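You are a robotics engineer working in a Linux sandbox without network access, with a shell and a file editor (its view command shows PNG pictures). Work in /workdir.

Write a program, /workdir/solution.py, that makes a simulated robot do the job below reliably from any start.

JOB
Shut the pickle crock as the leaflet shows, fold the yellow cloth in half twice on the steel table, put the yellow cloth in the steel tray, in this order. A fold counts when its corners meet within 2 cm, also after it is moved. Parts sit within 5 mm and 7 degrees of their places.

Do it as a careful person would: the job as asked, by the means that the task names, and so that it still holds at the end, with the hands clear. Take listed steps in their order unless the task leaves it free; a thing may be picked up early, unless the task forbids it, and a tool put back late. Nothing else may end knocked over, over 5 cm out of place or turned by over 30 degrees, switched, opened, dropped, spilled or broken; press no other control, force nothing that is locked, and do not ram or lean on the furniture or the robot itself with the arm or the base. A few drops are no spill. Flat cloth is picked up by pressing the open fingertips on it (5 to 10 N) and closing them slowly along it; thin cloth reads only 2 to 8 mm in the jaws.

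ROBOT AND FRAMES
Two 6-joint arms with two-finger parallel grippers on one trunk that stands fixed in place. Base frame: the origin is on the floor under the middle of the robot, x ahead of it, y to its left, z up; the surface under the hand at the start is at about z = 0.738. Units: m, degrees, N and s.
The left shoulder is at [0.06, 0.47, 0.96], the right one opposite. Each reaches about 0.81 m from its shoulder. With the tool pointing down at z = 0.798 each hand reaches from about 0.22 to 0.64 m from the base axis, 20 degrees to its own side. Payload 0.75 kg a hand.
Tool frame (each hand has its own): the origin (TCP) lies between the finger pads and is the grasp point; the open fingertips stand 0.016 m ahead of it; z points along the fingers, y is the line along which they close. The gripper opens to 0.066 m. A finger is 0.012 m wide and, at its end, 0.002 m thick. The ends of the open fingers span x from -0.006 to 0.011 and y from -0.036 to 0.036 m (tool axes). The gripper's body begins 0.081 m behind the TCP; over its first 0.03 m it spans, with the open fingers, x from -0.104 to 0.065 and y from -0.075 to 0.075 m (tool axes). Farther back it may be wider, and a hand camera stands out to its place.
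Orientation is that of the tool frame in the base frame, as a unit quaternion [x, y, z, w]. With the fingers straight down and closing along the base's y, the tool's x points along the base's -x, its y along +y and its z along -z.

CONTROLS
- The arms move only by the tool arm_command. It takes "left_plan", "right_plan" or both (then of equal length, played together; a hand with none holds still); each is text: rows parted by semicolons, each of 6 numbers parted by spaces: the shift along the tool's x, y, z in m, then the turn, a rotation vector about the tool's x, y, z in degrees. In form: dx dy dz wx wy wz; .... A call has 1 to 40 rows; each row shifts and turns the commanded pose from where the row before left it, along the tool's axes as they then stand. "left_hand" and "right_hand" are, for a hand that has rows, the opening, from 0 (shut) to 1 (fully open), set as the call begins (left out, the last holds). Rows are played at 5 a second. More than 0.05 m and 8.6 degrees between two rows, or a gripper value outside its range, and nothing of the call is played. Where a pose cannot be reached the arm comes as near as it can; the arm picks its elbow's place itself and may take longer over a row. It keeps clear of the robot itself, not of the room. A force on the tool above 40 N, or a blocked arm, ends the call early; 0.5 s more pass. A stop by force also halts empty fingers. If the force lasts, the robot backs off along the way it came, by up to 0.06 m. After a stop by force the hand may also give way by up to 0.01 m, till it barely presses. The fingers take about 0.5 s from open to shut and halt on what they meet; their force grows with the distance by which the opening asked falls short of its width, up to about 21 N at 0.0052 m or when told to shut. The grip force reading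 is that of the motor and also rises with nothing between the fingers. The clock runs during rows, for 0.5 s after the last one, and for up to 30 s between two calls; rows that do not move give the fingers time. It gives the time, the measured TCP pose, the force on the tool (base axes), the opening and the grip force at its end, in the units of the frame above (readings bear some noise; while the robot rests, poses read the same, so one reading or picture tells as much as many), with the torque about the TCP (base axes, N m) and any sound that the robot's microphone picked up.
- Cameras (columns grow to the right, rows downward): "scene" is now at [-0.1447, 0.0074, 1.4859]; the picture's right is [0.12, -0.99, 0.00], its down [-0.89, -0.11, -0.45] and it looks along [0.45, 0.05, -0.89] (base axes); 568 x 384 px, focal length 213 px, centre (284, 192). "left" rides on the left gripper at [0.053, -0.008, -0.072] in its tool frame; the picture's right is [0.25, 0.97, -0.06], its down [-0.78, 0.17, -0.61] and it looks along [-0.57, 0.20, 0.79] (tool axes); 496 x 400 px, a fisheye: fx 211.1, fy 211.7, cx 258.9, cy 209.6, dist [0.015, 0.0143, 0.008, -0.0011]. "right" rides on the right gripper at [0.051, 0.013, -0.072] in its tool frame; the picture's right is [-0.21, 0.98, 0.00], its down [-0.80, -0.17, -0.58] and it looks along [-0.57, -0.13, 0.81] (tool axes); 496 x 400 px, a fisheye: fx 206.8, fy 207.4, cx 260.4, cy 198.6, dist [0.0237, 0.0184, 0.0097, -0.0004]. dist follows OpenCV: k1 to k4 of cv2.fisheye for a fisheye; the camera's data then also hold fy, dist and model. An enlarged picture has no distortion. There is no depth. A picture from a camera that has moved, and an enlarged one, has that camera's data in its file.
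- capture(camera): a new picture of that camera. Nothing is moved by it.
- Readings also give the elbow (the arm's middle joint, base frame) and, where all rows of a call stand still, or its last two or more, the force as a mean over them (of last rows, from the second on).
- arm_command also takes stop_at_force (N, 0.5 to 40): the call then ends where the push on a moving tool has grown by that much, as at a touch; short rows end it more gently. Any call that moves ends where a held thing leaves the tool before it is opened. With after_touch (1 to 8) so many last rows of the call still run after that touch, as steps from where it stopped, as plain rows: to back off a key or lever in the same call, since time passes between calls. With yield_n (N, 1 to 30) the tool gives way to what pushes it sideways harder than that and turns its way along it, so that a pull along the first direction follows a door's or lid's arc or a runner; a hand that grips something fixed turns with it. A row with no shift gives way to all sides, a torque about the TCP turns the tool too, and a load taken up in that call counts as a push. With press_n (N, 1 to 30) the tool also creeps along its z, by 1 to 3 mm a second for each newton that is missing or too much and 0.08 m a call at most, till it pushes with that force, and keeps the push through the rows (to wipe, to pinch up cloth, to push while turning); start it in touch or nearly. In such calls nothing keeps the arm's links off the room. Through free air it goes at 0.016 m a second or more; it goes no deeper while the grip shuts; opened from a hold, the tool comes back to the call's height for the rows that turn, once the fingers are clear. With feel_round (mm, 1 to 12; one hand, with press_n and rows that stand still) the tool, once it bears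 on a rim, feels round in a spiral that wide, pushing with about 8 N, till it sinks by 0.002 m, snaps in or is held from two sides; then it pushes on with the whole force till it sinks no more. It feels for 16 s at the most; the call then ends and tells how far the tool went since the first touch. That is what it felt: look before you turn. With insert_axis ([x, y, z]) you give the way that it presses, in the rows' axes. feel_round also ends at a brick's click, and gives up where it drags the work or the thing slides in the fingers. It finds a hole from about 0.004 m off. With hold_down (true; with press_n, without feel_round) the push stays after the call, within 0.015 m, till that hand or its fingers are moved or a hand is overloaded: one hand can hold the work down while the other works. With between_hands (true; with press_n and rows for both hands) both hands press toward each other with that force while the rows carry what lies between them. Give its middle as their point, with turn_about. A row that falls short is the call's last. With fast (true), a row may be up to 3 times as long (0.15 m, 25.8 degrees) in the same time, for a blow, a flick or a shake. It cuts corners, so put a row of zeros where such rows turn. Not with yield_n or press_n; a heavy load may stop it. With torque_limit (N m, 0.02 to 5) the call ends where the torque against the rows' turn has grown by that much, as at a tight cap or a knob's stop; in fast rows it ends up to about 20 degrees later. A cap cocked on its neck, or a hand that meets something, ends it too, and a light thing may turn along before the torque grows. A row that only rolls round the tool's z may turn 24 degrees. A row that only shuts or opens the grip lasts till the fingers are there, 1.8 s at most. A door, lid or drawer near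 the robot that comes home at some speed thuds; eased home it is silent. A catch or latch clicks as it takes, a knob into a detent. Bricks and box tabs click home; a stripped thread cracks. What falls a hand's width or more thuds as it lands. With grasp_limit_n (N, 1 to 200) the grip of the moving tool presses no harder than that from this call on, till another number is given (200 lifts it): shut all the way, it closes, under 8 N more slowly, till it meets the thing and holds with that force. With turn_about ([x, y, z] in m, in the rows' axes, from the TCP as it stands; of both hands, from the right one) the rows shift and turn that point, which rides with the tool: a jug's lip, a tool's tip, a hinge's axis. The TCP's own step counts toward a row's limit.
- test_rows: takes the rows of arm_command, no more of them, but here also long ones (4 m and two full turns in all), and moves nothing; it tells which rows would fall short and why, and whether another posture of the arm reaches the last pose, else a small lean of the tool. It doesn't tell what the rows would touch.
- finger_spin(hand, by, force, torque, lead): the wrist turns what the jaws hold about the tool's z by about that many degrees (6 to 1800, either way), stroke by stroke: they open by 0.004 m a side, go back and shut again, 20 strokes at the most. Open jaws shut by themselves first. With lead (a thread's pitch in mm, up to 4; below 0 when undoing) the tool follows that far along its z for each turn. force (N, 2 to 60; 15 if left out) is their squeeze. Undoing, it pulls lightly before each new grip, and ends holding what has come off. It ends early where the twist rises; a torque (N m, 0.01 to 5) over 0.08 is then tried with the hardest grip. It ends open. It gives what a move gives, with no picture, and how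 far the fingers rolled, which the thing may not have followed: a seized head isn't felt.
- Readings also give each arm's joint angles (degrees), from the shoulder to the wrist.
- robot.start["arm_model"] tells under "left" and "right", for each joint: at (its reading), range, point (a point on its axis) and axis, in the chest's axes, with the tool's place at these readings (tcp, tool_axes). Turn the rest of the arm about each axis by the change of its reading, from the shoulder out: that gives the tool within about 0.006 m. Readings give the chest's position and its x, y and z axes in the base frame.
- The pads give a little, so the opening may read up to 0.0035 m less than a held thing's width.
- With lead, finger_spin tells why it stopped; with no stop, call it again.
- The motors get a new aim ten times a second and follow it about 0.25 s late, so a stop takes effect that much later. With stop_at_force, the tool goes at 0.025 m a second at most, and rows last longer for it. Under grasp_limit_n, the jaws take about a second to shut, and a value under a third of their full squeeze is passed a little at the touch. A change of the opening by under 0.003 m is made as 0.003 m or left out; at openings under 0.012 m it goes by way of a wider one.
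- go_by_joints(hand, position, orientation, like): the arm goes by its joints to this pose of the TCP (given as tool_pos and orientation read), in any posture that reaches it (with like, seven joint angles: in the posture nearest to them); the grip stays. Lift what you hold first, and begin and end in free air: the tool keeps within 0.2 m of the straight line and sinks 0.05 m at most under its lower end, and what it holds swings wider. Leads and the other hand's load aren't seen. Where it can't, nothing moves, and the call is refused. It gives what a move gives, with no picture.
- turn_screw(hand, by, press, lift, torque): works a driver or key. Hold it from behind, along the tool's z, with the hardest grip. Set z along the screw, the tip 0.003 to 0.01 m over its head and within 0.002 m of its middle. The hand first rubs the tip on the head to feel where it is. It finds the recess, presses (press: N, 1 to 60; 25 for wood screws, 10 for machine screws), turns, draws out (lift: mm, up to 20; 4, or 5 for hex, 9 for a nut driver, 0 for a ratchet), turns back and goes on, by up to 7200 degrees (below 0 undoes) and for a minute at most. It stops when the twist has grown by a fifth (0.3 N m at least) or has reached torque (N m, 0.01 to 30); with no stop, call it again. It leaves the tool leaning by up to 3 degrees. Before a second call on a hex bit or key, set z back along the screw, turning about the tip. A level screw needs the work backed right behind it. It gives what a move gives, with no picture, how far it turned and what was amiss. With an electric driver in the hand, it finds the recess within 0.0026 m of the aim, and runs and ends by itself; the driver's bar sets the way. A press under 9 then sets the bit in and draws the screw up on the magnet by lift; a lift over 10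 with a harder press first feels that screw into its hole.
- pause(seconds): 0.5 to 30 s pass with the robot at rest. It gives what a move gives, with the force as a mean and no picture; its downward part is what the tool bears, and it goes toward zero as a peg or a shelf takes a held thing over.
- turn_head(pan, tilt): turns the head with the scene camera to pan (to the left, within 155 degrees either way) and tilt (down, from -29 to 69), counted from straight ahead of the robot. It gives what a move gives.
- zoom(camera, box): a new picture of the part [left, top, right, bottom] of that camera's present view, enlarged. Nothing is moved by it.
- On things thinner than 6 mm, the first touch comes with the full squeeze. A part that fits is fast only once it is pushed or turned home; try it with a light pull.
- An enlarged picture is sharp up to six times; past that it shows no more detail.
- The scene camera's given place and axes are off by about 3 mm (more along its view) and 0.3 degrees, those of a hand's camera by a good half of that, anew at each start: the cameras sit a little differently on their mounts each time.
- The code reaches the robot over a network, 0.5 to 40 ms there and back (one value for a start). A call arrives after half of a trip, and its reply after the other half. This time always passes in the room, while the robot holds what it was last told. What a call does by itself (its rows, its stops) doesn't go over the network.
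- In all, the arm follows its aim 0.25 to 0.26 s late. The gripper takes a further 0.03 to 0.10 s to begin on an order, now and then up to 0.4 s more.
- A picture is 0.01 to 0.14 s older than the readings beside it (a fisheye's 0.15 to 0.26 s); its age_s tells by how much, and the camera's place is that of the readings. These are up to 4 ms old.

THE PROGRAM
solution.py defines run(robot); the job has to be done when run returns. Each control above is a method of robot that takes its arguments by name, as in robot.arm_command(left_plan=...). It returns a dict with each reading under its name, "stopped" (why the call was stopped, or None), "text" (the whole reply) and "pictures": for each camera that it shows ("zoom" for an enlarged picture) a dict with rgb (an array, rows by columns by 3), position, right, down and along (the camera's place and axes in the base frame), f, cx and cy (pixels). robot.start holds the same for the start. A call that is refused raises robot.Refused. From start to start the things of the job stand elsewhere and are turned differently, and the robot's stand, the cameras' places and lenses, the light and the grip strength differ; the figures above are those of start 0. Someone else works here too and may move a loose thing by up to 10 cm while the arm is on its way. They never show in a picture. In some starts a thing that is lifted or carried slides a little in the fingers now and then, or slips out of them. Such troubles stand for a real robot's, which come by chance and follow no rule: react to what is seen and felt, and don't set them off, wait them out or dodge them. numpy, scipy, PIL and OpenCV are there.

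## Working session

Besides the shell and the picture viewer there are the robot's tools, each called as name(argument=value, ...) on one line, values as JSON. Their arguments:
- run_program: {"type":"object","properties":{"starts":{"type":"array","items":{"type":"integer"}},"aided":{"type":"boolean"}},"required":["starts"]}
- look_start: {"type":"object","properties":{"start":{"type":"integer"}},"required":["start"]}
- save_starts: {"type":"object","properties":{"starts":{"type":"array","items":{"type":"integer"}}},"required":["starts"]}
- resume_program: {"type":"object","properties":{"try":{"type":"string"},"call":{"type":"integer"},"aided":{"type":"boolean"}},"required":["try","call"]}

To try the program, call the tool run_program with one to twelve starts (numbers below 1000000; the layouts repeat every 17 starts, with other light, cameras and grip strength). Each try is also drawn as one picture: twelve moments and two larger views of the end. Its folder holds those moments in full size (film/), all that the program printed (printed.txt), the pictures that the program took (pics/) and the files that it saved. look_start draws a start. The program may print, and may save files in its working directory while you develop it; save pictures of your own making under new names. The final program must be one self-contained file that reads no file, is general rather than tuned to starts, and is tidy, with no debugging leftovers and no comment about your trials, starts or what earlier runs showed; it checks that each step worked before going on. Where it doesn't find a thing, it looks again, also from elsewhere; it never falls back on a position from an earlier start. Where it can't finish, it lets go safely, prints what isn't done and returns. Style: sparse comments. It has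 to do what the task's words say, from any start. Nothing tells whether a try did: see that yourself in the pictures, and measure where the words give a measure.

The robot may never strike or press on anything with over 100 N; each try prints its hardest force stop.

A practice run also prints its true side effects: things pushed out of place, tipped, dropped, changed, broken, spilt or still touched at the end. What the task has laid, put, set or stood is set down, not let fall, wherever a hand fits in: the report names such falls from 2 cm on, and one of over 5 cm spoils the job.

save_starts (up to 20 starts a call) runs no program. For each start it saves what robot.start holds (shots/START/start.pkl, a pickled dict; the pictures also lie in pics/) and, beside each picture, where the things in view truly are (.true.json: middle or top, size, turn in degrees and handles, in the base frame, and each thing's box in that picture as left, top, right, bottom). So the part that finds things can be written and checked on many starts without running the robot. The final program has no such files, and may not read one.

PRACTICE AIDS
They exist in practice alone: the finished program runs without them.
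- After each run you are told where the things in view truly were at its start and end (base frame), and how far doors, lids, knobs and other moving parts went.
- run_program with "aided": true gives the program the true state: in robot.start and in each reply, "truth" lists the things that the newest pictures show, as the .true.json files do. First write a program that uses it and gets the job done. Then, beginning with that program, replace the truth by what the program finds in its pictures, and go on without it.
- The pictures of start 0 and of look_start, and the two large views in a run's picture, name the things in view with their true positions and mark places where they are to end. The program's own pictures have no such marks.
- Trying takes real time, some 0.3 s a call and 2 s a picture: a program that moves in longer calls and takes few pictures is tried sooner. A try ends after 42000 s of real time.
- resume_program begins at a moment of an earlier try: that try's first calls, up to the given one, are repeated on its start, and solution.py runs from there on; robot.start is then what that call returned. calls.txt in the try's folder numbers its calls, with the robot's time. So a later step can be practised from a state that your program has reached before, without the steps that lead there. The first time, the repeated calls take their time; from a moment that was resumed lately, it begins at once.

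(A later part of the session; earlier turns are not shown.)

```bash
cd /workdir/dev; cat m_scene.py; cat rec.py; cat r1.py; cat kin.py; cat d3
```

```text
# ---------------------------------------------------------------- the table

BOARD = (0.33, 0.21, 0.008)
TRAY = (0.275, 0.21, 0.022)
WORK_AREA = np.array([0.5, 0.0, 0.74])
HEAD_POSES = ((0, 52), (10, 47), (-10, 58))
CALIBRATION_POSES = (((0.35, 0.19, 1.02), -0.6, 0.0), ((0.34, 0.14, 0.93), -0.7, 0.0), ((0.47, 0.17, 0.92), -1.0, 0.4),
                     ((0.53, 0.21, 0.94), -1.6, 0.0), ((0.34, 0.33, 0.95), -0.5, 0.0))


class Bench:
    """The robot at the table. Places are in the frame of the scene camera, to which both hands are calibrated."""

    def __init__(self, robot):
        self.body = Body(robot)
        self.eyes = Eyes(robot, self.body)

    def park(self, arms=None):
        """Takes the hands up and out of the scene camera's view."""
        for arm in self.body.arms:
            arm.trim()
        self.body.move({arm: [(at_height(arm.pos - 0.03 * unit(level(arm.pos - arm.shoulder)), max(arm.pos[2], 0.92)), arm.rot),
                              (np.array([0.32, 0.58 * arm.side, 1.03]), DOWN)] for arm in arms or self.body.arms},
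                       speed=0.22, rest=1)

    def survey(self):
        for pan, tilt in HEAD_POSES:
            try:
                self.park()
                self.eyes.turn_head(pan, tilt)
                wide = self.eyes.zoom(WORK_AREA, 0.68)
                self.learn_colours(wide)
                self.find_board(wide)
                self.calibrate([(*polygon_edge(box_corners(self.board, self.board_yaw, BOARD)), "light"),
                                self.cloth_edge(self.eyes.zoom(self.cloth_rim(wide).mean(0), 0.3))])
                return
            except Setback as setback:
                trouble = setback
        raise trouble

    def learn_colours(self, wide):
        pixels = wide.pixel(grid(WORK_AREA, 0, 0.25, 0.5, 0.01))
        self.bare_warm, self.bare_yellow = (np.percentile(sample(image, pixels), 33) for image in (wide.warm, wide.yellow))

    def coloured(self, view):
        return ndi.maximum_filter((view.warm > self.bare_warm + 0.3).astype(np.float32), 5)

    def find_board(self, wide):
        """The work board's size in the picture gives the table's height."""
        centre, yaw = find_rectangle(wide, WORK_AREA + BOARD[2] * UP, (0.45, 0.7), BOARD, True, self.coloured(wide))
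        x, share = fit_edges([self.eyes.zoom(centre - [0.015, 0, 0], 0.29)],
                             lambda x, view: [(*polygon_edge(box_corners(x[:3], x[3], BOARD)), "light")],
                             [*centre, yaw], [0.02, 0.02, 0.01, 0.1])
        self.board, self.board_yaw, self.table = x[:3], x[3], x[2] - BOARD[2]
        self.near_edge = max(x[0] + (x[1] - y) * np.tan(x[3]) for y in (-0.06, 0.1)) - BOARD[0] / 2 - 0.037
        if share < 0.4 or abs(self.table - WORK_AREA[2]) > 0.025:
            raise Setback("the work board is not in sight")

    def off_board(self, points):
        return outside(points, self.board, self.board_yaw, BOARD)

    def fit_tray(self, centre, yaw):
        """The tray's place and yaw, and the share of its rim that shows there."""
        rim = self.table + TRAY[2]
        x, share = fit_edges([self.eyes.zoom(at_height(centre, rim), 0.23)],
                             lambda x, view: [(*polygon_edge(box_corners(at_height(x, rim), x[2], TRAY)), "line")],
                             [*centre[:2], yaw], [0.03, 0.03, 0.1], (6, 4, 4))
        return at_height(x, self.table), x[2], share

    def find_tray(self):
        wide = self.eyes.zoom(WORK_AREA, 0.68)
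        side = np.array([0.5, -np.sign(self.board[1]) * 0.3, self.table + TRAY[2]])
        centre, yaw, share = self.fit_tray(*find_rectangle(wide, side, (0.4, 0.4), TRAY, False, self.coloured(wide)))
        if share < 0.3:
            raise Setback("the steel tray is not in sight")
        return centre, yaw, share

    def cloth_mask(self, view):
        alike = (view.yellow > self.bare_yellow + 0.27) & (view.ruddy < 0.47) & (view.dark < 0.5)
        labels, count = ndi.label(ndi.binary_opening(alike, iterations=2))
        if not count:
            raise Setback("no yellow cloth is in sight")
        core = labels == 1 + np.bincount(labels.ravel(), (0.47 - view.ruddy).ravel())[1:].argmax()
        return ndi.binary_fill_holes(ndi.binary_dilation(core, iterations=3, mask=alike))

    def cloth_rim(self, view, height=0.002):
        contours = cv2.findContours(self.cloth_mask(view).astype(np.uint8), cv2.RETR_EXTERNAL, cv2.CHAIN_APPROX_NONE)[0]
        return view.point(max(contours, key=len)[:, 0], self.table + height)

    def cloth_edge(self, view):
        points = ndi.gaussian_filter1d(self.cloth_rim(view), 1.5, axis=0, mode="wrap")
        tangents = unit(np.roll(points, -3, 0) - np.roll(points, 3, 0))
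        hit, _, good = find_edges(view, points, tangents, "yellow", 3)
        return view.point(hit, points[0, 2])[good][::10], tangents[good][::10], "yellow"

    def calibrate(self, edges):
        """Finds each arm's errors from how its camera sees edges that the scene camera has placed."""
        arms, views = self.body.arms, []
        for pos, yaw, lean in CALIBRATION_POSES:
            self.body.move({arm: [(np.multiply(pos, [1, arm.side, 1]), attitude(yaw * arm.side, lean))] for arm in arms},
                           speed=0.22, rest=2, opening=FULL_OPENING)
            for arm in arms:
                view = self.eyes.capture(arm.name)
                view.arm, view.tool, view.basis = arm, arm.reading[0], arm.error_basis(*arm.reading)
                views.append(view)

        # The unknowns: fourteen for each arm, three for the scene camera's shift.
        mixing = {arm: np.zeros((17, 31)) for arm in arms}
        for k, arm in enumerate(arms):
            mixing[arm][:14, 14 * k:14 * k + 14] = arm.likely_errors()
            mixing[arm][14:, 28:] = 0.007 * np.eye(3)

        def model(x, view):
            view.correct(view.tool, view.basis @ mixing[view.arm] @ x)
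            return edges

        def contrast(view, twist):
            view.correct(view.tool, twist)
            total = 0
            for points, tangents, kind in edges:
                at, normal = edge_normals(view, points, tangents)
                fall = sample(getattr(view, kind), at - 5 * normal) - sample(getattr(view, kind), at + 5 * normal)
                total += np.clip(fall, 0, 0.3)[(sample(view.dark, at + 5 * normal) < 0.5) & view.shows(at)].sum()
            return total

        x = np.zeros(31)
        twists = [np.r_[0, 0, 0, turn] for turn in product(np.radians(np.arange(-6, 6.1, 1.5)), repeat=3)]
        for first, second in zip(views[:2], views[2:4]):
            twist = max(twists, key=lambda t: contrast(first, t) + contrast(second, t))
            x[:28] += np.linalg.pinv(first.basis @ mixing[first.arm][:, :28]) @ twist
        for count, reaches in ((4, (12, 8, 5)), (len(views), (12, 8, 5, 3))):
            x, share = fit_edges(views[:count], model, np.zeros(31), np.ones(31), reaches, start=x)
        dbg('calib', round(share, 2), x[28:] * 7, round(length(x), 1))
        if share < 0.25:
            raise Setback("the cameras do not agree on the table")
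        for arm in arms:
            arm.calibration = mixing[arm] @ x
            arm.trim()

np.set_printoptions(precision=1,suppress=True,linewidth=220)
class _Rec:
    def __init__(s, robot):
        s._r = robot; s.start = robot.start; s.Refused = robot.Refused; s.n = 0; s.T = {}; _G['r'] = s
        s.f = open('log.pkl', 'wb'); s._dump('start', {}, robot.start)
    def _dump(s, name, kw, r):
        import pickle
        q = dict(r); q['pictures'] = {c: {k: v for k, v in p.items() if k != 'rgb'} for c, p in r.get('pictures', {}).items()}
        pickle.dump((s.n, name, kw, q), s.f); s.f.flush(); s.last = r
        for t in r.get('truth') or []: s.T[t['name']] = t
    def __getattr__(s, name):
        def call(**kw):
            r = getattr(s._r, name)(**kw)
            s.n += 1; s._dump(name, kw, r)
            if r.get('stopped') or 'out of reach' in r.get('text', ''): dbg('STOP', r.get('stopped') or [l for l in r['text'].split('\n') if 'reach' in l])
            return r
        return call
_G = {}
_DBG = open('dbg.txt', 'w')
def dbg(*a):
    print(_G['r'].n, *a, file=_DBG, flush=True)
def run(robot):
    r=_Rec(robot);r.start.setdefault('arm_model',{h:{'point':[0,[.06,.47*s,0]]} for h,s in zip(HANDS,(1,-1))})
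    b=Body(r);arms=b.arms;ahead=unit(level(b.left.rot.apply([0,1,0])));ahead*=np.sign(ahead[0]);right=np.cross(ahead,UP);A=np.array([ahead,-right,UP]).T
    r.start['pictures']={c:r.capture(camera=c)['pictures'][c] for c in ('scene',)+HANDS};eyes=Eyes(r,b)
    def C():
        eyes.zoom(tips_of(b.left),.06);eyes.zoom(tips_of(b.left),.045,b.left);return np.array(r.T['yellow cloth']['own_corners'])
    c0=C()[2];p0=tips_of(b.left);r0=b.left.rot
    def note(tag): print(tag,I((tips_of(b.left)-p0)@A),*I((C()[[2,1]]-c0)@A),round((b.left.rot*r0.inv()).as_rotvec()@right,2),I([a.width for a in arms]))
    aims={a:a.aim for a in arms};tips={a:tips_of(a) for a in arms}
    for w in (.038,.031,.025,.02,.015,.01,.005,0):
        R=Rot.from_rotvec(min(H/max(w,1e-3)-H/.045,CAP)*right)
        b.send({a:[(tips[a]+R.apply(aims[a][0]-tips[a])+SH*(1-w/.045)*ahead,R*aims[a][1])] for a in arms},still=True,left_hand=w/.066,right_hand=w/.066)
        if w in (.031,.02,.015,.01,0): note(I(w))
    for _ in range(2): b.send({a:[(a.reading[0]+up*UP,a.aim[1]) for up in (0,.006,.012,.015,.015)] for a in arms},still=True)
    note('up')
    b.shift({a:.1*UP+.09*ahead for a in arms},.08,2);note('high');print([a.width for a in arms]);r.capture(camera='left')
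import numpy as np
from scipy.spatial.transform import Rotation as Rot
UPPER,FORE,HAND=0.30588,0.3,0.19975
SH={'left':np.array([.06,.47,.96]),'right':np.array([.06,-.47,.96])}
def ik(h,p,R):
    w=p-HAND*R.apply([0,0,1])-SH[h]
    az=np.arctan2(w[1],w[0]);d=min(np.linalg.norm(w),UPPER+FORE-1e-6);lean=np.arctan2(np.hypot(w[0],w[1]),w[2])
    a=np.arccos((UPPER**2+d*d-FORE**2)/(2*UPPER*d));b=np.arccos((FORE**2+d*d-UPPER**2)/(2*FORE*d))
    W=Rot.from_euler('ZY',[az,lean+b]).inv()*R
    return np.array([az,lean-a,a+b,*W.as_euler('ZYZ')])
def fk(h,q):
    A=Rot.from_euler('ZY',q[:2]);B=Rot.from_euler('ZY',[q[0],q[1]+q[2]]);R=B*Rot.from_euler('ZYZ',q[3:])
    return SH[h]+A.apply([0,0,UPPER])+B.apply([0,0,FORE])+R.apply([0,0,HAND]),R
#!/usr/bin/env python
import sys,re
from lg import rundir
for s in sys.argv[2:]:
    out=[];seen=0
    for l in open(rundir(sys.argv[1]+'_start'+s)+'/dbg.txt'):
        n,tag,*r=re.sub(r'\[ +','[',l).replace(' ]',']').split();r=' '.join(r)
        if tag in('calib','look','press','hang','end','grasp','ironed','lag') or 'held thing' in r: continue
        if tag=='state':
            if r[-1]=='1' and int(r.split()[0][1:])>500: out.append('strip '+r[r.index(']')+2:-2])
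            continue
        if tag=='out' and int(r.split()[0])>200: continue
        if tag=='trim': seen=1
        if tag=='pinch' and not seen: continue
        if tag=='swept': r=' '.join(re.findall(r'\[.*?\]',r)[2:])
        if tag=='over': k=re.findall(r'\[.*?\]|\S+',r);r=' '.join([k[2]]+k[6:])
        if tag=='lifted': r=' '.join(re.findall(r'\[.*?\]',r)[:2])
        out.append(('\n  '+n+' ' if tag in('over','FOLD2','SETBACK','STOP') else '')+{'corners':'c'}.get(tag,tag)+' '+r)
    print('==',s,*out)
```

```bash
cd /workdir/dev; cat m_crock.py; cat t32.py
```

```text
# ---------------------------------------------------------------- shutting the crock

PAD = np.array([0.002, 0.0, 0.008])
UPRIGHT_REACH = 0.56
MOST_LEAN_IN_CROCK = 0.3
FINGER_DEPTH = 0.006
SEATS = ((DISC, -0.045), (RING, -0.039), (RING, -0.022), (LID, -0.007))


class Crock:
    """Puts the parts in as the leaflet shows. `held` is the part in the hand, in the tool's frame."""

    def __init__(self, bench):
        self.bench, self.body, self.eyes = bench, bench.body, bench.eyes
        self.arm = self.body.left if bench.board[1] > 0 else self.body.right
        self.clear_height = bench.board[2] + 0.18
        self.places = {shape: [] for shape in (CROCK, DISC, RING, LID)}
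        self.held = self.home = None
        self.seated = []

    def lean_for(self, point):
        return np.arcsin(np.clip((length(level(point - self.arm.shoulder)) - UPRIGHT_REACH) / HAND_LENGTH, 0, 0.53))

    def above(self, point, z):
        pos, rot = at_height(point, z), attitude(self.arm.bearing(point), self.lean_for(point))
        return self.arm.within_reach(pos, rot), rot

    def travel(self, pos, rot, **options):
        """Goes over everything on the table to a pose."""
        arm = self.arm
        path = [(arm.within_reach(at_height(p, max(p[2], self.clear_height)), r), r) for p, r in ((arm.pos, arm.rot), (pos, rot))]
        self.body.move({arm: path + [(pos, rot)]}, 0.12 if self.held else 0.2, rest=2, **options)

    def views(self):
        self.bench.park([self.arm])
        yield self.eyes.zoom(self.bench.board + [0.03, 0, 0], 0.3)
        for ahead in (0.25, 0.05, -0.12):
            point = self.bench.board + [ahead, 0, 0]
            self.travel(*self.above(point, self.clear_height + 0.05))
            yield self.eyes.zoom(point, 0.24, self.arm)

    def find(self, wanted):
        """Notes where all things lie, from one viewpoint after another until the wanted one shows."""
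        for view in self.views():
            for shape in self.places:
                found = spot(view, shape, self.bench.board + [0.05, 0, 0], (0.3, 0.22), self.bench.bare_warm)
                for crock in self.places[CROCK] if shape is not CROCK else ():
                    mouth = crock + CROCK.height * UP
                    found = [p for p in found if length(view.point(view.pixel(p + 0.008 * UP), mouth[2]) - mouth) > 0.046]
                if found or shape is not CROCK or shape is wanted:
                    self.places[shape] = found[:2 if shape is RING else 1]
            dbg('find', {k.name[-4:]: [I(p[:2]) for p in v] for k, v in self.places.items()})
            if self.places[wanted] and self.places[CROCK]:
                return min(self.places[wanted], key=lambda p: length(p - self.arm.shoulder))
        raise Setback(f"the {wanted.name} is not in sight")

    def measure(self, shape, place):
        """Fits the thing near `place` in the hand camera's picture."""
        view = self.eyes.zoom(place + shape.edges[0][0][0][1] * UP, shape.radius + 0.045, self.arm)
        found = spot(view, shape, place, (0.02, 0.02), self.bench.bare_warm)
        if found:
            guess = Thing(shape, min(found, key=lambda p: length(p - place)), UP)
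            astride = -0.004 < self.bench.off_board(guess.foot) < shape.radius + 0.002
            thing, share = fit_thing(view, guess, (0.01, 0.003, 0.08 if astride else 0.003), 0.005)
            spy_thing('measure', thing, share)
            if share > 0.3:
                return thing
        raise Setback(f"the {shape.name} is not where it was")

    def gaps(self, pos, rot, skip=None):
        """The room between a hand at this pose and the table, the board and each thing but the one at `skip`."""
        if not (self.arm.reaches(pos, rot) and self.arm.reaches(pos + 0.05 * UP, rot)):
            return np.zeros(1)
        points, bench = pos + rot.apply(HAND_POINTS), self.bench
        gaps = [points[:, 2] - bench.table + 0.006, np.maximum(bench.off_board(points), points[:, 2] - bench.board[2] + 0.008)]
        gaps += [np.maximum(length(level(points - place)) - shape.radius, points[:, 2] - place[2] - shape.height)
                 for shape, places in self.places.items() for place in places
                 if skip is None or length(level(place - skip)) > 0.04]
        return np.min(gaps, axis=1)

    def plan_grasp(self, thing):
        """The pose that reaches the part with most room, and leans least from what the crock will need."""
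        need, best = self.lean_for(self.places[CROCK][0]), (np.inf, None)
        for turn, lean in product(np.radians(np.arange(-135, 136, 15)), need + np.radians(np.arange(-20, 50, 4))):
            rot = swing(UP, thing.axis) * attitude(self.arm.bearing(thing.foot) + turn, lean)
            pos = thing.at(thing.shape.grip_height + 0.002 * abs(lean)) - rot.apply(PAD)
            gaps = self.gaps(pos, rot, thing.foot)
            cost = 0.1 * abs(turn) + abs(lean - need) + 0.3 * (lean < need - 0.01) + 60 * np.maximum(0.018 - gaps, 0)[2:].sum()
            if gaps.min() > 0.005 and cost < best[0]:
                best = cost, (pos, rot), np.degrees([turn, lean]), I(gaps)
        dbg('plan', *best[2:])
        return best[1]

    def pick(self, shape, place):
        arm = self.arm
        self.travel(*self.above(place, self.clear_height - 0.04), opening=FULL_OPENING)
        thing = self.measure(shape, place)
        grasp = self.plan_grasp(thing)
        if not grasp:
            self.make_way(thing)
            raise Setback(f"the hand cannot get at the {shape.name}")
        pos, rot = grasp
        self.travel(pos + 0.045 * UP, rot)
        first, thing = thing, self.measure(shape, thing.foot)
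        if length(level(thing.foot - first.foot)) > 0.012:
            raise Setback(f"the {shape.name} has moved")
        pos = pos + thing.foot - first.foot
        self.body.settle({arm: (pos + 0.004 * UP, rot)})
        self.body.shift({arm: min(pos[2] - arm.pos[2], 0) * UP}, rest=1)
        spy_grasp(thing, arm.pos - pos)
        self.body.grip([arm], shape.grip_width + 0.008, 2)
        self.body.grip([arm], 0, 4)
        self.check_grip(shape)
        self.hold(Thing(shape, thing.foot, first.axis))
        self.body.move({arm: [(pos + 0.05 * UP, rot)]}, 0.06)

    def hold(self, thing):
        back = self.arm.rot.inv()
        self.held = Thing(thing.shape, back.apply(thing.foot - self.arm.pos), back.apply(thing.axis))

    def check_grip(self, shape):
        if abs(self.arm.width - shape.grip_width) > 0.004:
            raise Setback(f"the {shape.name} is not well in the fingers")

    def measure_held(self):
        arm, held = self.arm, self.held
        self.check_grip(held.shape)
        guess = Thing(held.shape, arm.pos + arm.rot.apply(held.foot), arm.rot.apply(held.axis))
        thing, share = fit_thing(self.eyes.zoom(guess.at(0.008), held.shape.radius + 0.016, arm), guess, (0.004, 0.004, 0.05), 0.008)
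        spy_thing('held', thing, share, I(thing.foot - guess.foot), round(arm.width * 1000, 1))
        if share < 0.3:
            raise Setback(f"the {held.shape.name} has shifted in the fingers")
        self.hold(thing)

    def standing(self, foot, turn=0.0):
        """The pose at which the held part stands upright on `foot`, or as nearly as the hand can lean."""
        rot = attitude(self.arm.bearing(foot) + turn)
        lean = swing(rot.apply(self.held.axis), UP).as_rotvec()
        rot = Rot.from_rotvec(unit(lean) * min(length(lean), 0.7)) * rot
        return foot - rot.apply(self.held.foot), rot

    def lower(self, foot, least, most, turn=0.0):
        """Takes the held part down from `foot` until something bears it; tells whether it got `least` far."""
        arm, (pos, rot) = self.arm, self.standing(foot, turn)
        self.body.settle({arm: (pos, rot)}, 0.0012, 6)
        spy_over(self.held, arm.pos - pos)
        free = arm.force
        for _ in range(int(most / 0.003) + 6):
            depth, felt = pos[2] - arm.pos[2], arm.force - free
            if felt[2] > (3 if depth > least else 9) or depth > most:
                break
            step = np.clip(level(felt) / 4000, -0.001, 0.001) - 0.0025 * UP if felt[2] > 1 else -0.004 * UP
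            self.body.shift({arm: step}, 0.02, rest=2)
        dbg('lower', I(arm.pos - pos), I(least), arm.force - free)
        return pos[2] - arm.pos[2] > least

    def release(self, opening=FULL_OPENING):
        arm, self.held = self.arm, None
        self.body.grip([arm], opening, 4)
        out = 0.005 * direction(arm.bearing(arm.pos))
        self.body.move({arm: [(arm.pos + out + up * UP, arm.rot) for up in (0.02, 0.07)]}, 0.06)

    def put_aside(self):
        """Stands the held part on the freest spot of the board."""
        radius = self.held.shape.radius
        spots = grid(self.bench.board, self.bench.board_yaw, 0.155 - radius, 0.1 - radius, 0.015).reshape(-1, 3)
        room = [length(level(spots - place)) - shape.radius - 0.04 * (shape is CROCK)
                for shape, places in self.places.items() for place in places]
        room.append(0.2 - abs(length(level(spots - self.arm.shoulder)) - 0.42))
        for foot, turn in product(spots[np.argsort(-np.min(room, axis=0))], (0, -0.7, 0.7, -1.4, 1.4)):
            if self.gaps(*self.standing(foot, turn)).min() > 0.007:
                self.travel(*self.standing(foot + 0.04 * UP, turn))
                self.lower(foot + 0.008 * UP, 0.0, 0.02, turn)
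                self.release(0.06)
                return foot
        raise Setback("there is no free spot on the board")

    def make_way(self, thing):
        """Draws the crock nearer by its rim, if it bars the way to the thing."""
        arm, place = self.arm, self.places[CROCK][0]
        for way in np.outer((-0.03, -0.05, -0.07), direction(self.bench.board_yaw)):
            self.places[CROCK] = [place + way]
            if self.plan_grasp(thing):
                break
        else:
            return
        self.travel(*self.above(place, self.clear_height))
        rot = attitude(arm.bearing(place), self.lean_for(place))
        crock = self.measure(CROCK, place)
        self.home = crock.foot if self.home is None else self.home
        rim = crock.at(CROCK.height - 0.008) + rot.apply([0, -0.044 * arm.side, 0])
        self.travel(rim + 0.045 * UP, rot, opening=0.026)
        self.body.settle({arm: (rim, rot)})
        self.body.grip([arm], 0, 4)
        if arm.width > 0.004:
            self.body.move({arm: [(rim + step, rot) for step in (0.045 * UP, way + 0.045 * UP, way + 0.012 * UP)]}, 0.03, rest=2)
        self.release(0.026)

    def see_shut(self, place):
        """Where the crock stands, provided that its mouth shows the lid's colour all over."""
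        for view in self.views():
            for guess in (place, *spot(view, SHUT_CROCK, place, (0.06, 0.06), self.bench.bare_warm)):
                crock, share = fit_thing(view, Thing(SHUT_CROCK, guess, UP), (0.02, 0.0002, 0.001), 0.03)
                mouth = view.pixel(grid(crock.at(CROCK.height), 0, 0.03, 0.03, 0.003))
                dbg('shut', I(crock.foot - place), share, np.mean(sample(view.warm, mouth) > self.bench.bare_warm + 0.3))
                if share > 0.6 and np.mean(sample(view.warm, mouth) > self.bench.bare_warm + 0.3) > 0.85:
                    return crock.foot
        raise Setback("the lid is not seen on the crock")

    def push_home(self, place):
        """Slides the crock back to where it stood with both fingertips, low on its side."""
        way = level(self.home - place)
        rot, tips = attitude(heading(way), 0.55), place + 0.028 * UP - 0.052 * unit(way)
        self.travel(tips - 0.03 * unit(way), rot, opening=0.05)
        self.body.move({self.arm: [(tips + way, rot), (tips - 0.02 * unit(way), rot)]}, 0.03)
        return self.see_shut(self.home)

    def sight_crock(self):
        """Holds the part beside the crock's rim, where the hand camera sees both."""
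        place = self.places[CROCK][0]
        out = place - self.arm.shoulder
        beside = self.arm.shoulder + Rot.from_euler("z", 0.11 * self.arm.side / length(level(out))).apply(out)
        self.travel(*self.standing(beside + (CROCK.height + 0.03) * UP))
        self.measure_held()
        crock = self.measure(CROCK, place)
        self.places[CROCK] = [crock.foot]
        return crock

    def insert(self):
        """Lowers the held part into the crock; tells whether it got to the depth where it belongs."""
        shape, rim = self.held.shape, self.sight_crock().at(CROCK.height)
        seat = SEATS[len(self.seated)][1]
        if shape is RING:
            entry, most = level(self.seated[0]) / 2, FINGER_DEPTH + self.held.foot[2]
            least = min(-seat, most) - 0.005
        else:
            entry, most = 0.005 * UP, 0.015 - seat
            least = (0.0035 if shape is LID else 0.0) - seat
        if not self.lower(rim + entry, least, most):
            return False
        self.check_grip(shape)
        self.seated.append(self.arm.pos + self.arm.rot.apply(self.held.foot) - rim)
        self.release(0.053)
        return True

    def empty_hand(self):
        if self.held and self.arm.width > 0.004:
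            self.find(CROCK)
            self.put_aside()
        elif self.arm.width < 0.05:
            self.release()

    def put_in(self, count):
        """Puts in the next part, unless that many are in."""
        self.empty_hand()
        if len(self.seated) >= count:
            return
        shape = SEATS[count - 1][0]
        self.pick(shape, self.find(shape))
        if self.held.tilt > MOST_LEAN_IN_CROCK or not self.arm.reaches(*self.standing(self.places[CROCK][0] + 0.13 * UP)):
            self.find(CROCK)
            self.pick(shape, self.put_aside())
        if not any(self.insert() for _ in range(2)):
            raise Setback(f"the {shape.name} does not go in")

    def shut(self):
        for count in range(1, len(SEATS) + 1):
            persist(lambda: self.put_in(count), 7)
        place = self.see_shut(self.places[CROCK][0])
        for _ in range(3):
            if self.home is not None and length(level(place - self.home)) > 0.036:
                place = self.push_home(place)
def main(x):
    k=Crock(x.B);k.shut();x.B.park()
```

```bash
cd /workdir/dev; cat m_vision.py | head -120; cat lint.py; cat ids.py | cut -c1-300; cat ed.py
```

```text
# ---------------------------------------------------------------- pictures

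LEAST_STEP = {"light": 0.04, "line": 0.03, "warm": 0.07, "yellow": 0.1, "stone": 0.15}


class View:
    """A picture, its camera, and the maps in which edges are sought."""

    def __init__(self, picture, distance=0.25):
        self.rgb = picture["rgb"]
        self.given = (np.array(picture["position"], float),
                      Rot.from_matrix(np.transpose([picture[k] for k in ("right", "down", "along")])))
        self.pos, self.axes = self.given[0], self.given[1].as_matrix()
        self.focal = np.array([picture["f"], picture.get("fy", picture["f"])])
        self.centre = np.array([picture["cx"], picture["cy"]]) - 0.5
        self.fisheye = picture.get("dist") if picture.get("model") == "fisheye" else None
        self.size = np.array(self.rgb.shape[1::-1])
        self.scale = picture["f"] / distance
        soft = cv2.GaussianBlur(self.rgb.astype(np.float32), (0, 0), 0.8)
        red, green, blue = np.moveaxis(soft, 2, 0)
        self.dark = (soft.max(2) < 0.27 * np.percentile(soft.max(2), 90)).astype(np.float32)
        self.light = np.log(soft.mean(2) + 15)
        self.warm = 2 * (red - blue) / (red + blue + 30)
        self.yellow = 2 * (np.minimum(red, green) - blue) / (green + blue + 30)
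        self.ruddy = (red - green) / np.maximum(red - blue, 10)

    @cached_property
    def stone(self):
        """About 1 where the picture is speckled, 0 on plain faces, steps and thin lines."""
        def disc(width):
            return cv2.getStructuringElement(cv2.MORPH_ELLIPSE, (2 * round(width * self.scale / 2) + 3,) * 2)

        grain = disc(0.0035)
        speckle = cv2.morphologyEx(self.light, cv2.MORPH_CLOSE, grain) - cv2.morphologyEx(self.light, cv2.MORPH_OPEN, grain)
        speckle = cv2.morphologyEx(cv2.morphologyEx(speckle, cv2.MORPH_CLOSE, grain), cv2.MORPH_OPEN, disc(0.007))
        return cv2.GaussianBlur(np.clip(speckle / 0.25 - 0.4, 0, 1), (0, 0), 1.0)

    def correct(self, about, twist):
        turn = Rot.from_rotvec(twist[3:])
        self.pos, self.axes = about + twist[:3] + turn.apply(self.given[0] - about), (turn * self.given[1]).as_matrix()

    def lens(self, angle):
        return angle * (1 + sum(k * angle ** (2 * i + 2) for i, k in enumerate(self.fisheye)))

    def pixel(self, points):
        q = (np.asarray(points) - self.pos) @ self.axes
        if self.fisheye is None:
            return q[..., :2] / np.maximum(q[..., 2:], 1e-4) * self.focal + self.centre
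        angle = np.arctan2(length(q[..., :2]), q[..., 2])[..., None]
        return unit(q[..., :2]) * self.lens(np.minimum(angle, 1.6)) * self.focal + self.centre

    def ray(self, pixels):
        m = (np.asarray(pixels, float) - self.centre) / self.focal
        return unit(np.concatenate([m, np.ones_like(m[..., :1])], -1)) @ self.axes.T

    def point(self, pixels, z):
        d = self.ray(pixels)
        return self.pos + d * (z - self.pos[2]) / np.minimum(d[..., 2:], -1e-3)

    def shows(self, pixels, margin=3):
        return np.all((pixels > margin) & (pixels < self.size - 1 - margin), axis=-1)


class Eyes:
    """Takes pictures of places given in the base frame."""

    def __init__(self, robot, body):
        self.robot = robot
        self.scene = View(robot.start["pictures"]["scene"])
        self.riding = {}
        for arm in body.arms:
            view = self.riding[arm] = View(robot.start["pictures"][arm.name])
            view.pos, view.axes = arm.rot.inv().apply(view.pos - arm.pos), arm.rot.inv().as_matrix() @ view.axes

    def capture(self, camera):
        return View(self.robot.capture(camera=camera)["pictures"][camera])

    def turn_head(self, pan, tilt):
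        self.robot.turn_head(pan=pan, tilt=tilt)
        self.robot.pause(seconds=0.5)
        self.scene = self.capture("scene")

    def zoom(self, point, half_width, arm=None):
        """An enlarged picture from the scene camera, or from that arm's."""
        camera = self.riding[arm] if arm else self.scene
        point = arm.rot.inv().apply(point - arm.pos) if arm else point
        distance = length(point - camera.pos) if arm else (point - camera.pos) @ camera.axes[:, 2]
        half = np.minimum(camera.focal * half_width / distance * [1, 1 if arm else 0.676], camera.size / 2)
        middle = np.clip(camera.pixel(point), half, camera.size - half)
        reply = self.robot.zoom(camera=arm.name if arm else "scene", box=[int(v) for v in (*middle - half, *middle + half)])
        view = View(reply["pictures"]["zoom"], distance)
        if arm:
            view.correct(arm.reading[0], arm.error_basis(*arm.reading) @ arm.errors)
        return view


def sample(image, pixels):
    return ndi.map_coordinates(image, [pixels[..., 1], pixels[..., 0]], order=1, mode="nearest")


def polygon_edge(corners, count=30):
    """Points and tangents along a polygon that runs counter-clockwise."""
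    sides = np.roll(corners, -1, 0) - corners
    share = np.linspace(0.06, 0.94, count)[None, :, None]
    return (corners[:, None] + share * sides[:, None]).reshape(-1, 3), np.repeat(unit(sides), count, 0)


def round_edge(view, foot, axis, profile, hole=False, count=60):
    """The outline of a turned shape, or of a bore, given as circles of (radius, height)."""
    angle = np.linspace(0, 2 * np.pi, count, endpoint=False)[:, None]
    first = unit(np.cross([0, 1, 0], axis))
    out = np.cos(angle) * first + np.sin(angle) * np.cross(axis, first)
    (radii, heights), eye, sign = np.transpose(profile), view.pos - foot, -1 if hole else 1
    best = (sign * (radii - (out @ eye)[:, None]) / (eye @ axis - heights)).argmax(1)
    return foot + radii[best, None] * out + heights[best, None] * axis, sign * np.cross(axis, out)


def edge_normals(view, points, tangents):
import ast,builtins,re
src=open('/workdir/solution.py').read();t=ast.parse(src)
for c in [n for n in t.body if isinstance(n,ast.ClassDef)]:
    d={n.name for n in c.body if isinstance(n,ast.FunctionDef)}|{n.id for b in c.body if not isinstance(b,ast.FunctionDef) for n in ast.walk(b) if isinstance(n,ast.Name)}
    A=[n for n in ast.walk(c) if isinstance(n,ast.Attribute) and isinstance(n.value,ast.Name) and n.value.id=='self']
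    d|={n.attr for n in A if isinstance(n.ctx,ast.Store)}
    for n in A:
        if n.attr not in d: print('ATTR',c.name,n.attr,n.lineno)
def stores(n):
    s=set()
    for m in ast.walk(n):
        if isinstance(m,ast.Name) and isinstance(m.ctx,ast.Store): s.add(m.id)
        elif isinstance(m,ast.arg): s.add(m.arg)
        elif isinstance(m,(ast.FunctionDef,ast.ClassDef)): s.add(m.name)
        elif isinstance(m,ast.alias): s.add(m.asname or m.name)
        elif isinstance(m,ast.ExceptHandler) and m.name: s.add(m.name)
    return s
G=set(dir(builtins))
for n in t.body: G|={n.name} if isinstance(n,(ast.FunctionDef,ast.ClassDef)) else stores(n)
for f in [m for n in t.body for m in (n.body if isinstance(n,ast.ClassDef) else [n]) if isinstance(m,ast.FunctionDef)]:
    S=G|stores(f)
    for m in ast.walk(f):
        if isinstance(m,ast.Name) and m.id not in S: print('NAME',f.name,m.id,m.lineno)
D={}
for c in t.body:
    for f in (c.body if isinstance(c,ast.ClassDef) else [c]):
        if isinstance(f,ast.FunctionDef): D.setdefault(c.name if f.name=='__init__' else f.name,[]).append((f.args,isinstance(c,ast.ClassDef)))
for n in ast.walk(t):
    if isinstance(n,ast.Call):
        nm=n.func.attr if isinstance(n.func,ast.Attribute) else getattr(n.func,'id','')
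        if nm not in D or any(isinstance(a,ast.Starred) for a in n.args) or re.match(r'(np|ndi|cv2|self\.robot|robot)\.',ast.unparse(n.func)): continue
        def ok(a,m):
            names=[x.arg for x in a.args][m:];kw=[k.arg for k in n.keywords if k.arg]
            return (len(n.args)<=len(names) or a.vararg) and all(k in names[len(n.args):] or a.kwarg for k in kw) and all(x in kw for x in names[len(n.args):len(names)-len(a.defaults)])
        if not any(ok(*d) for d in D[nm]): print('ARGS',nm,n.lineno)

_IDS={(212.6, 211.1): 0, (218.8, 213.1): 1, (237.4, 204.5): 2, (285.2, 228.5): 3, (249.6, 200.6): 4, (219.1, 212.1): 5, (224.1, 206.2): 6, (217.5, 202.3): 7, (244.3, 221.4): 8, (272.9, 214.4): 9, (219.2, 219.7): 10, (247.1, 206.8): 11, (278.4, 215.3): 12, (256.5, 208.7): 13, (217.7, 211.1): 14, (244
def _sid(robot):
    p=robot.start["pictures"]; return _IDS.get((p["scene"]["f"],p["left"]["f"]),0)
class Ed:
    def __init__(s,f): s.f=f;s.s=open(f).read()
    def rep(s,a,b):
        assert a in s.s,a
        s.s=s.s.replace(a,b);return s.save()
    def sub(s,a,b,new):
        i=s.s.index(a);j=s.s.index(b,i) if b else len(s.s);s.s=s.s[:i]+new+s.s[j:];return s.save()
    def save(s): open(s.f,'w').write(s.s);return s
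```

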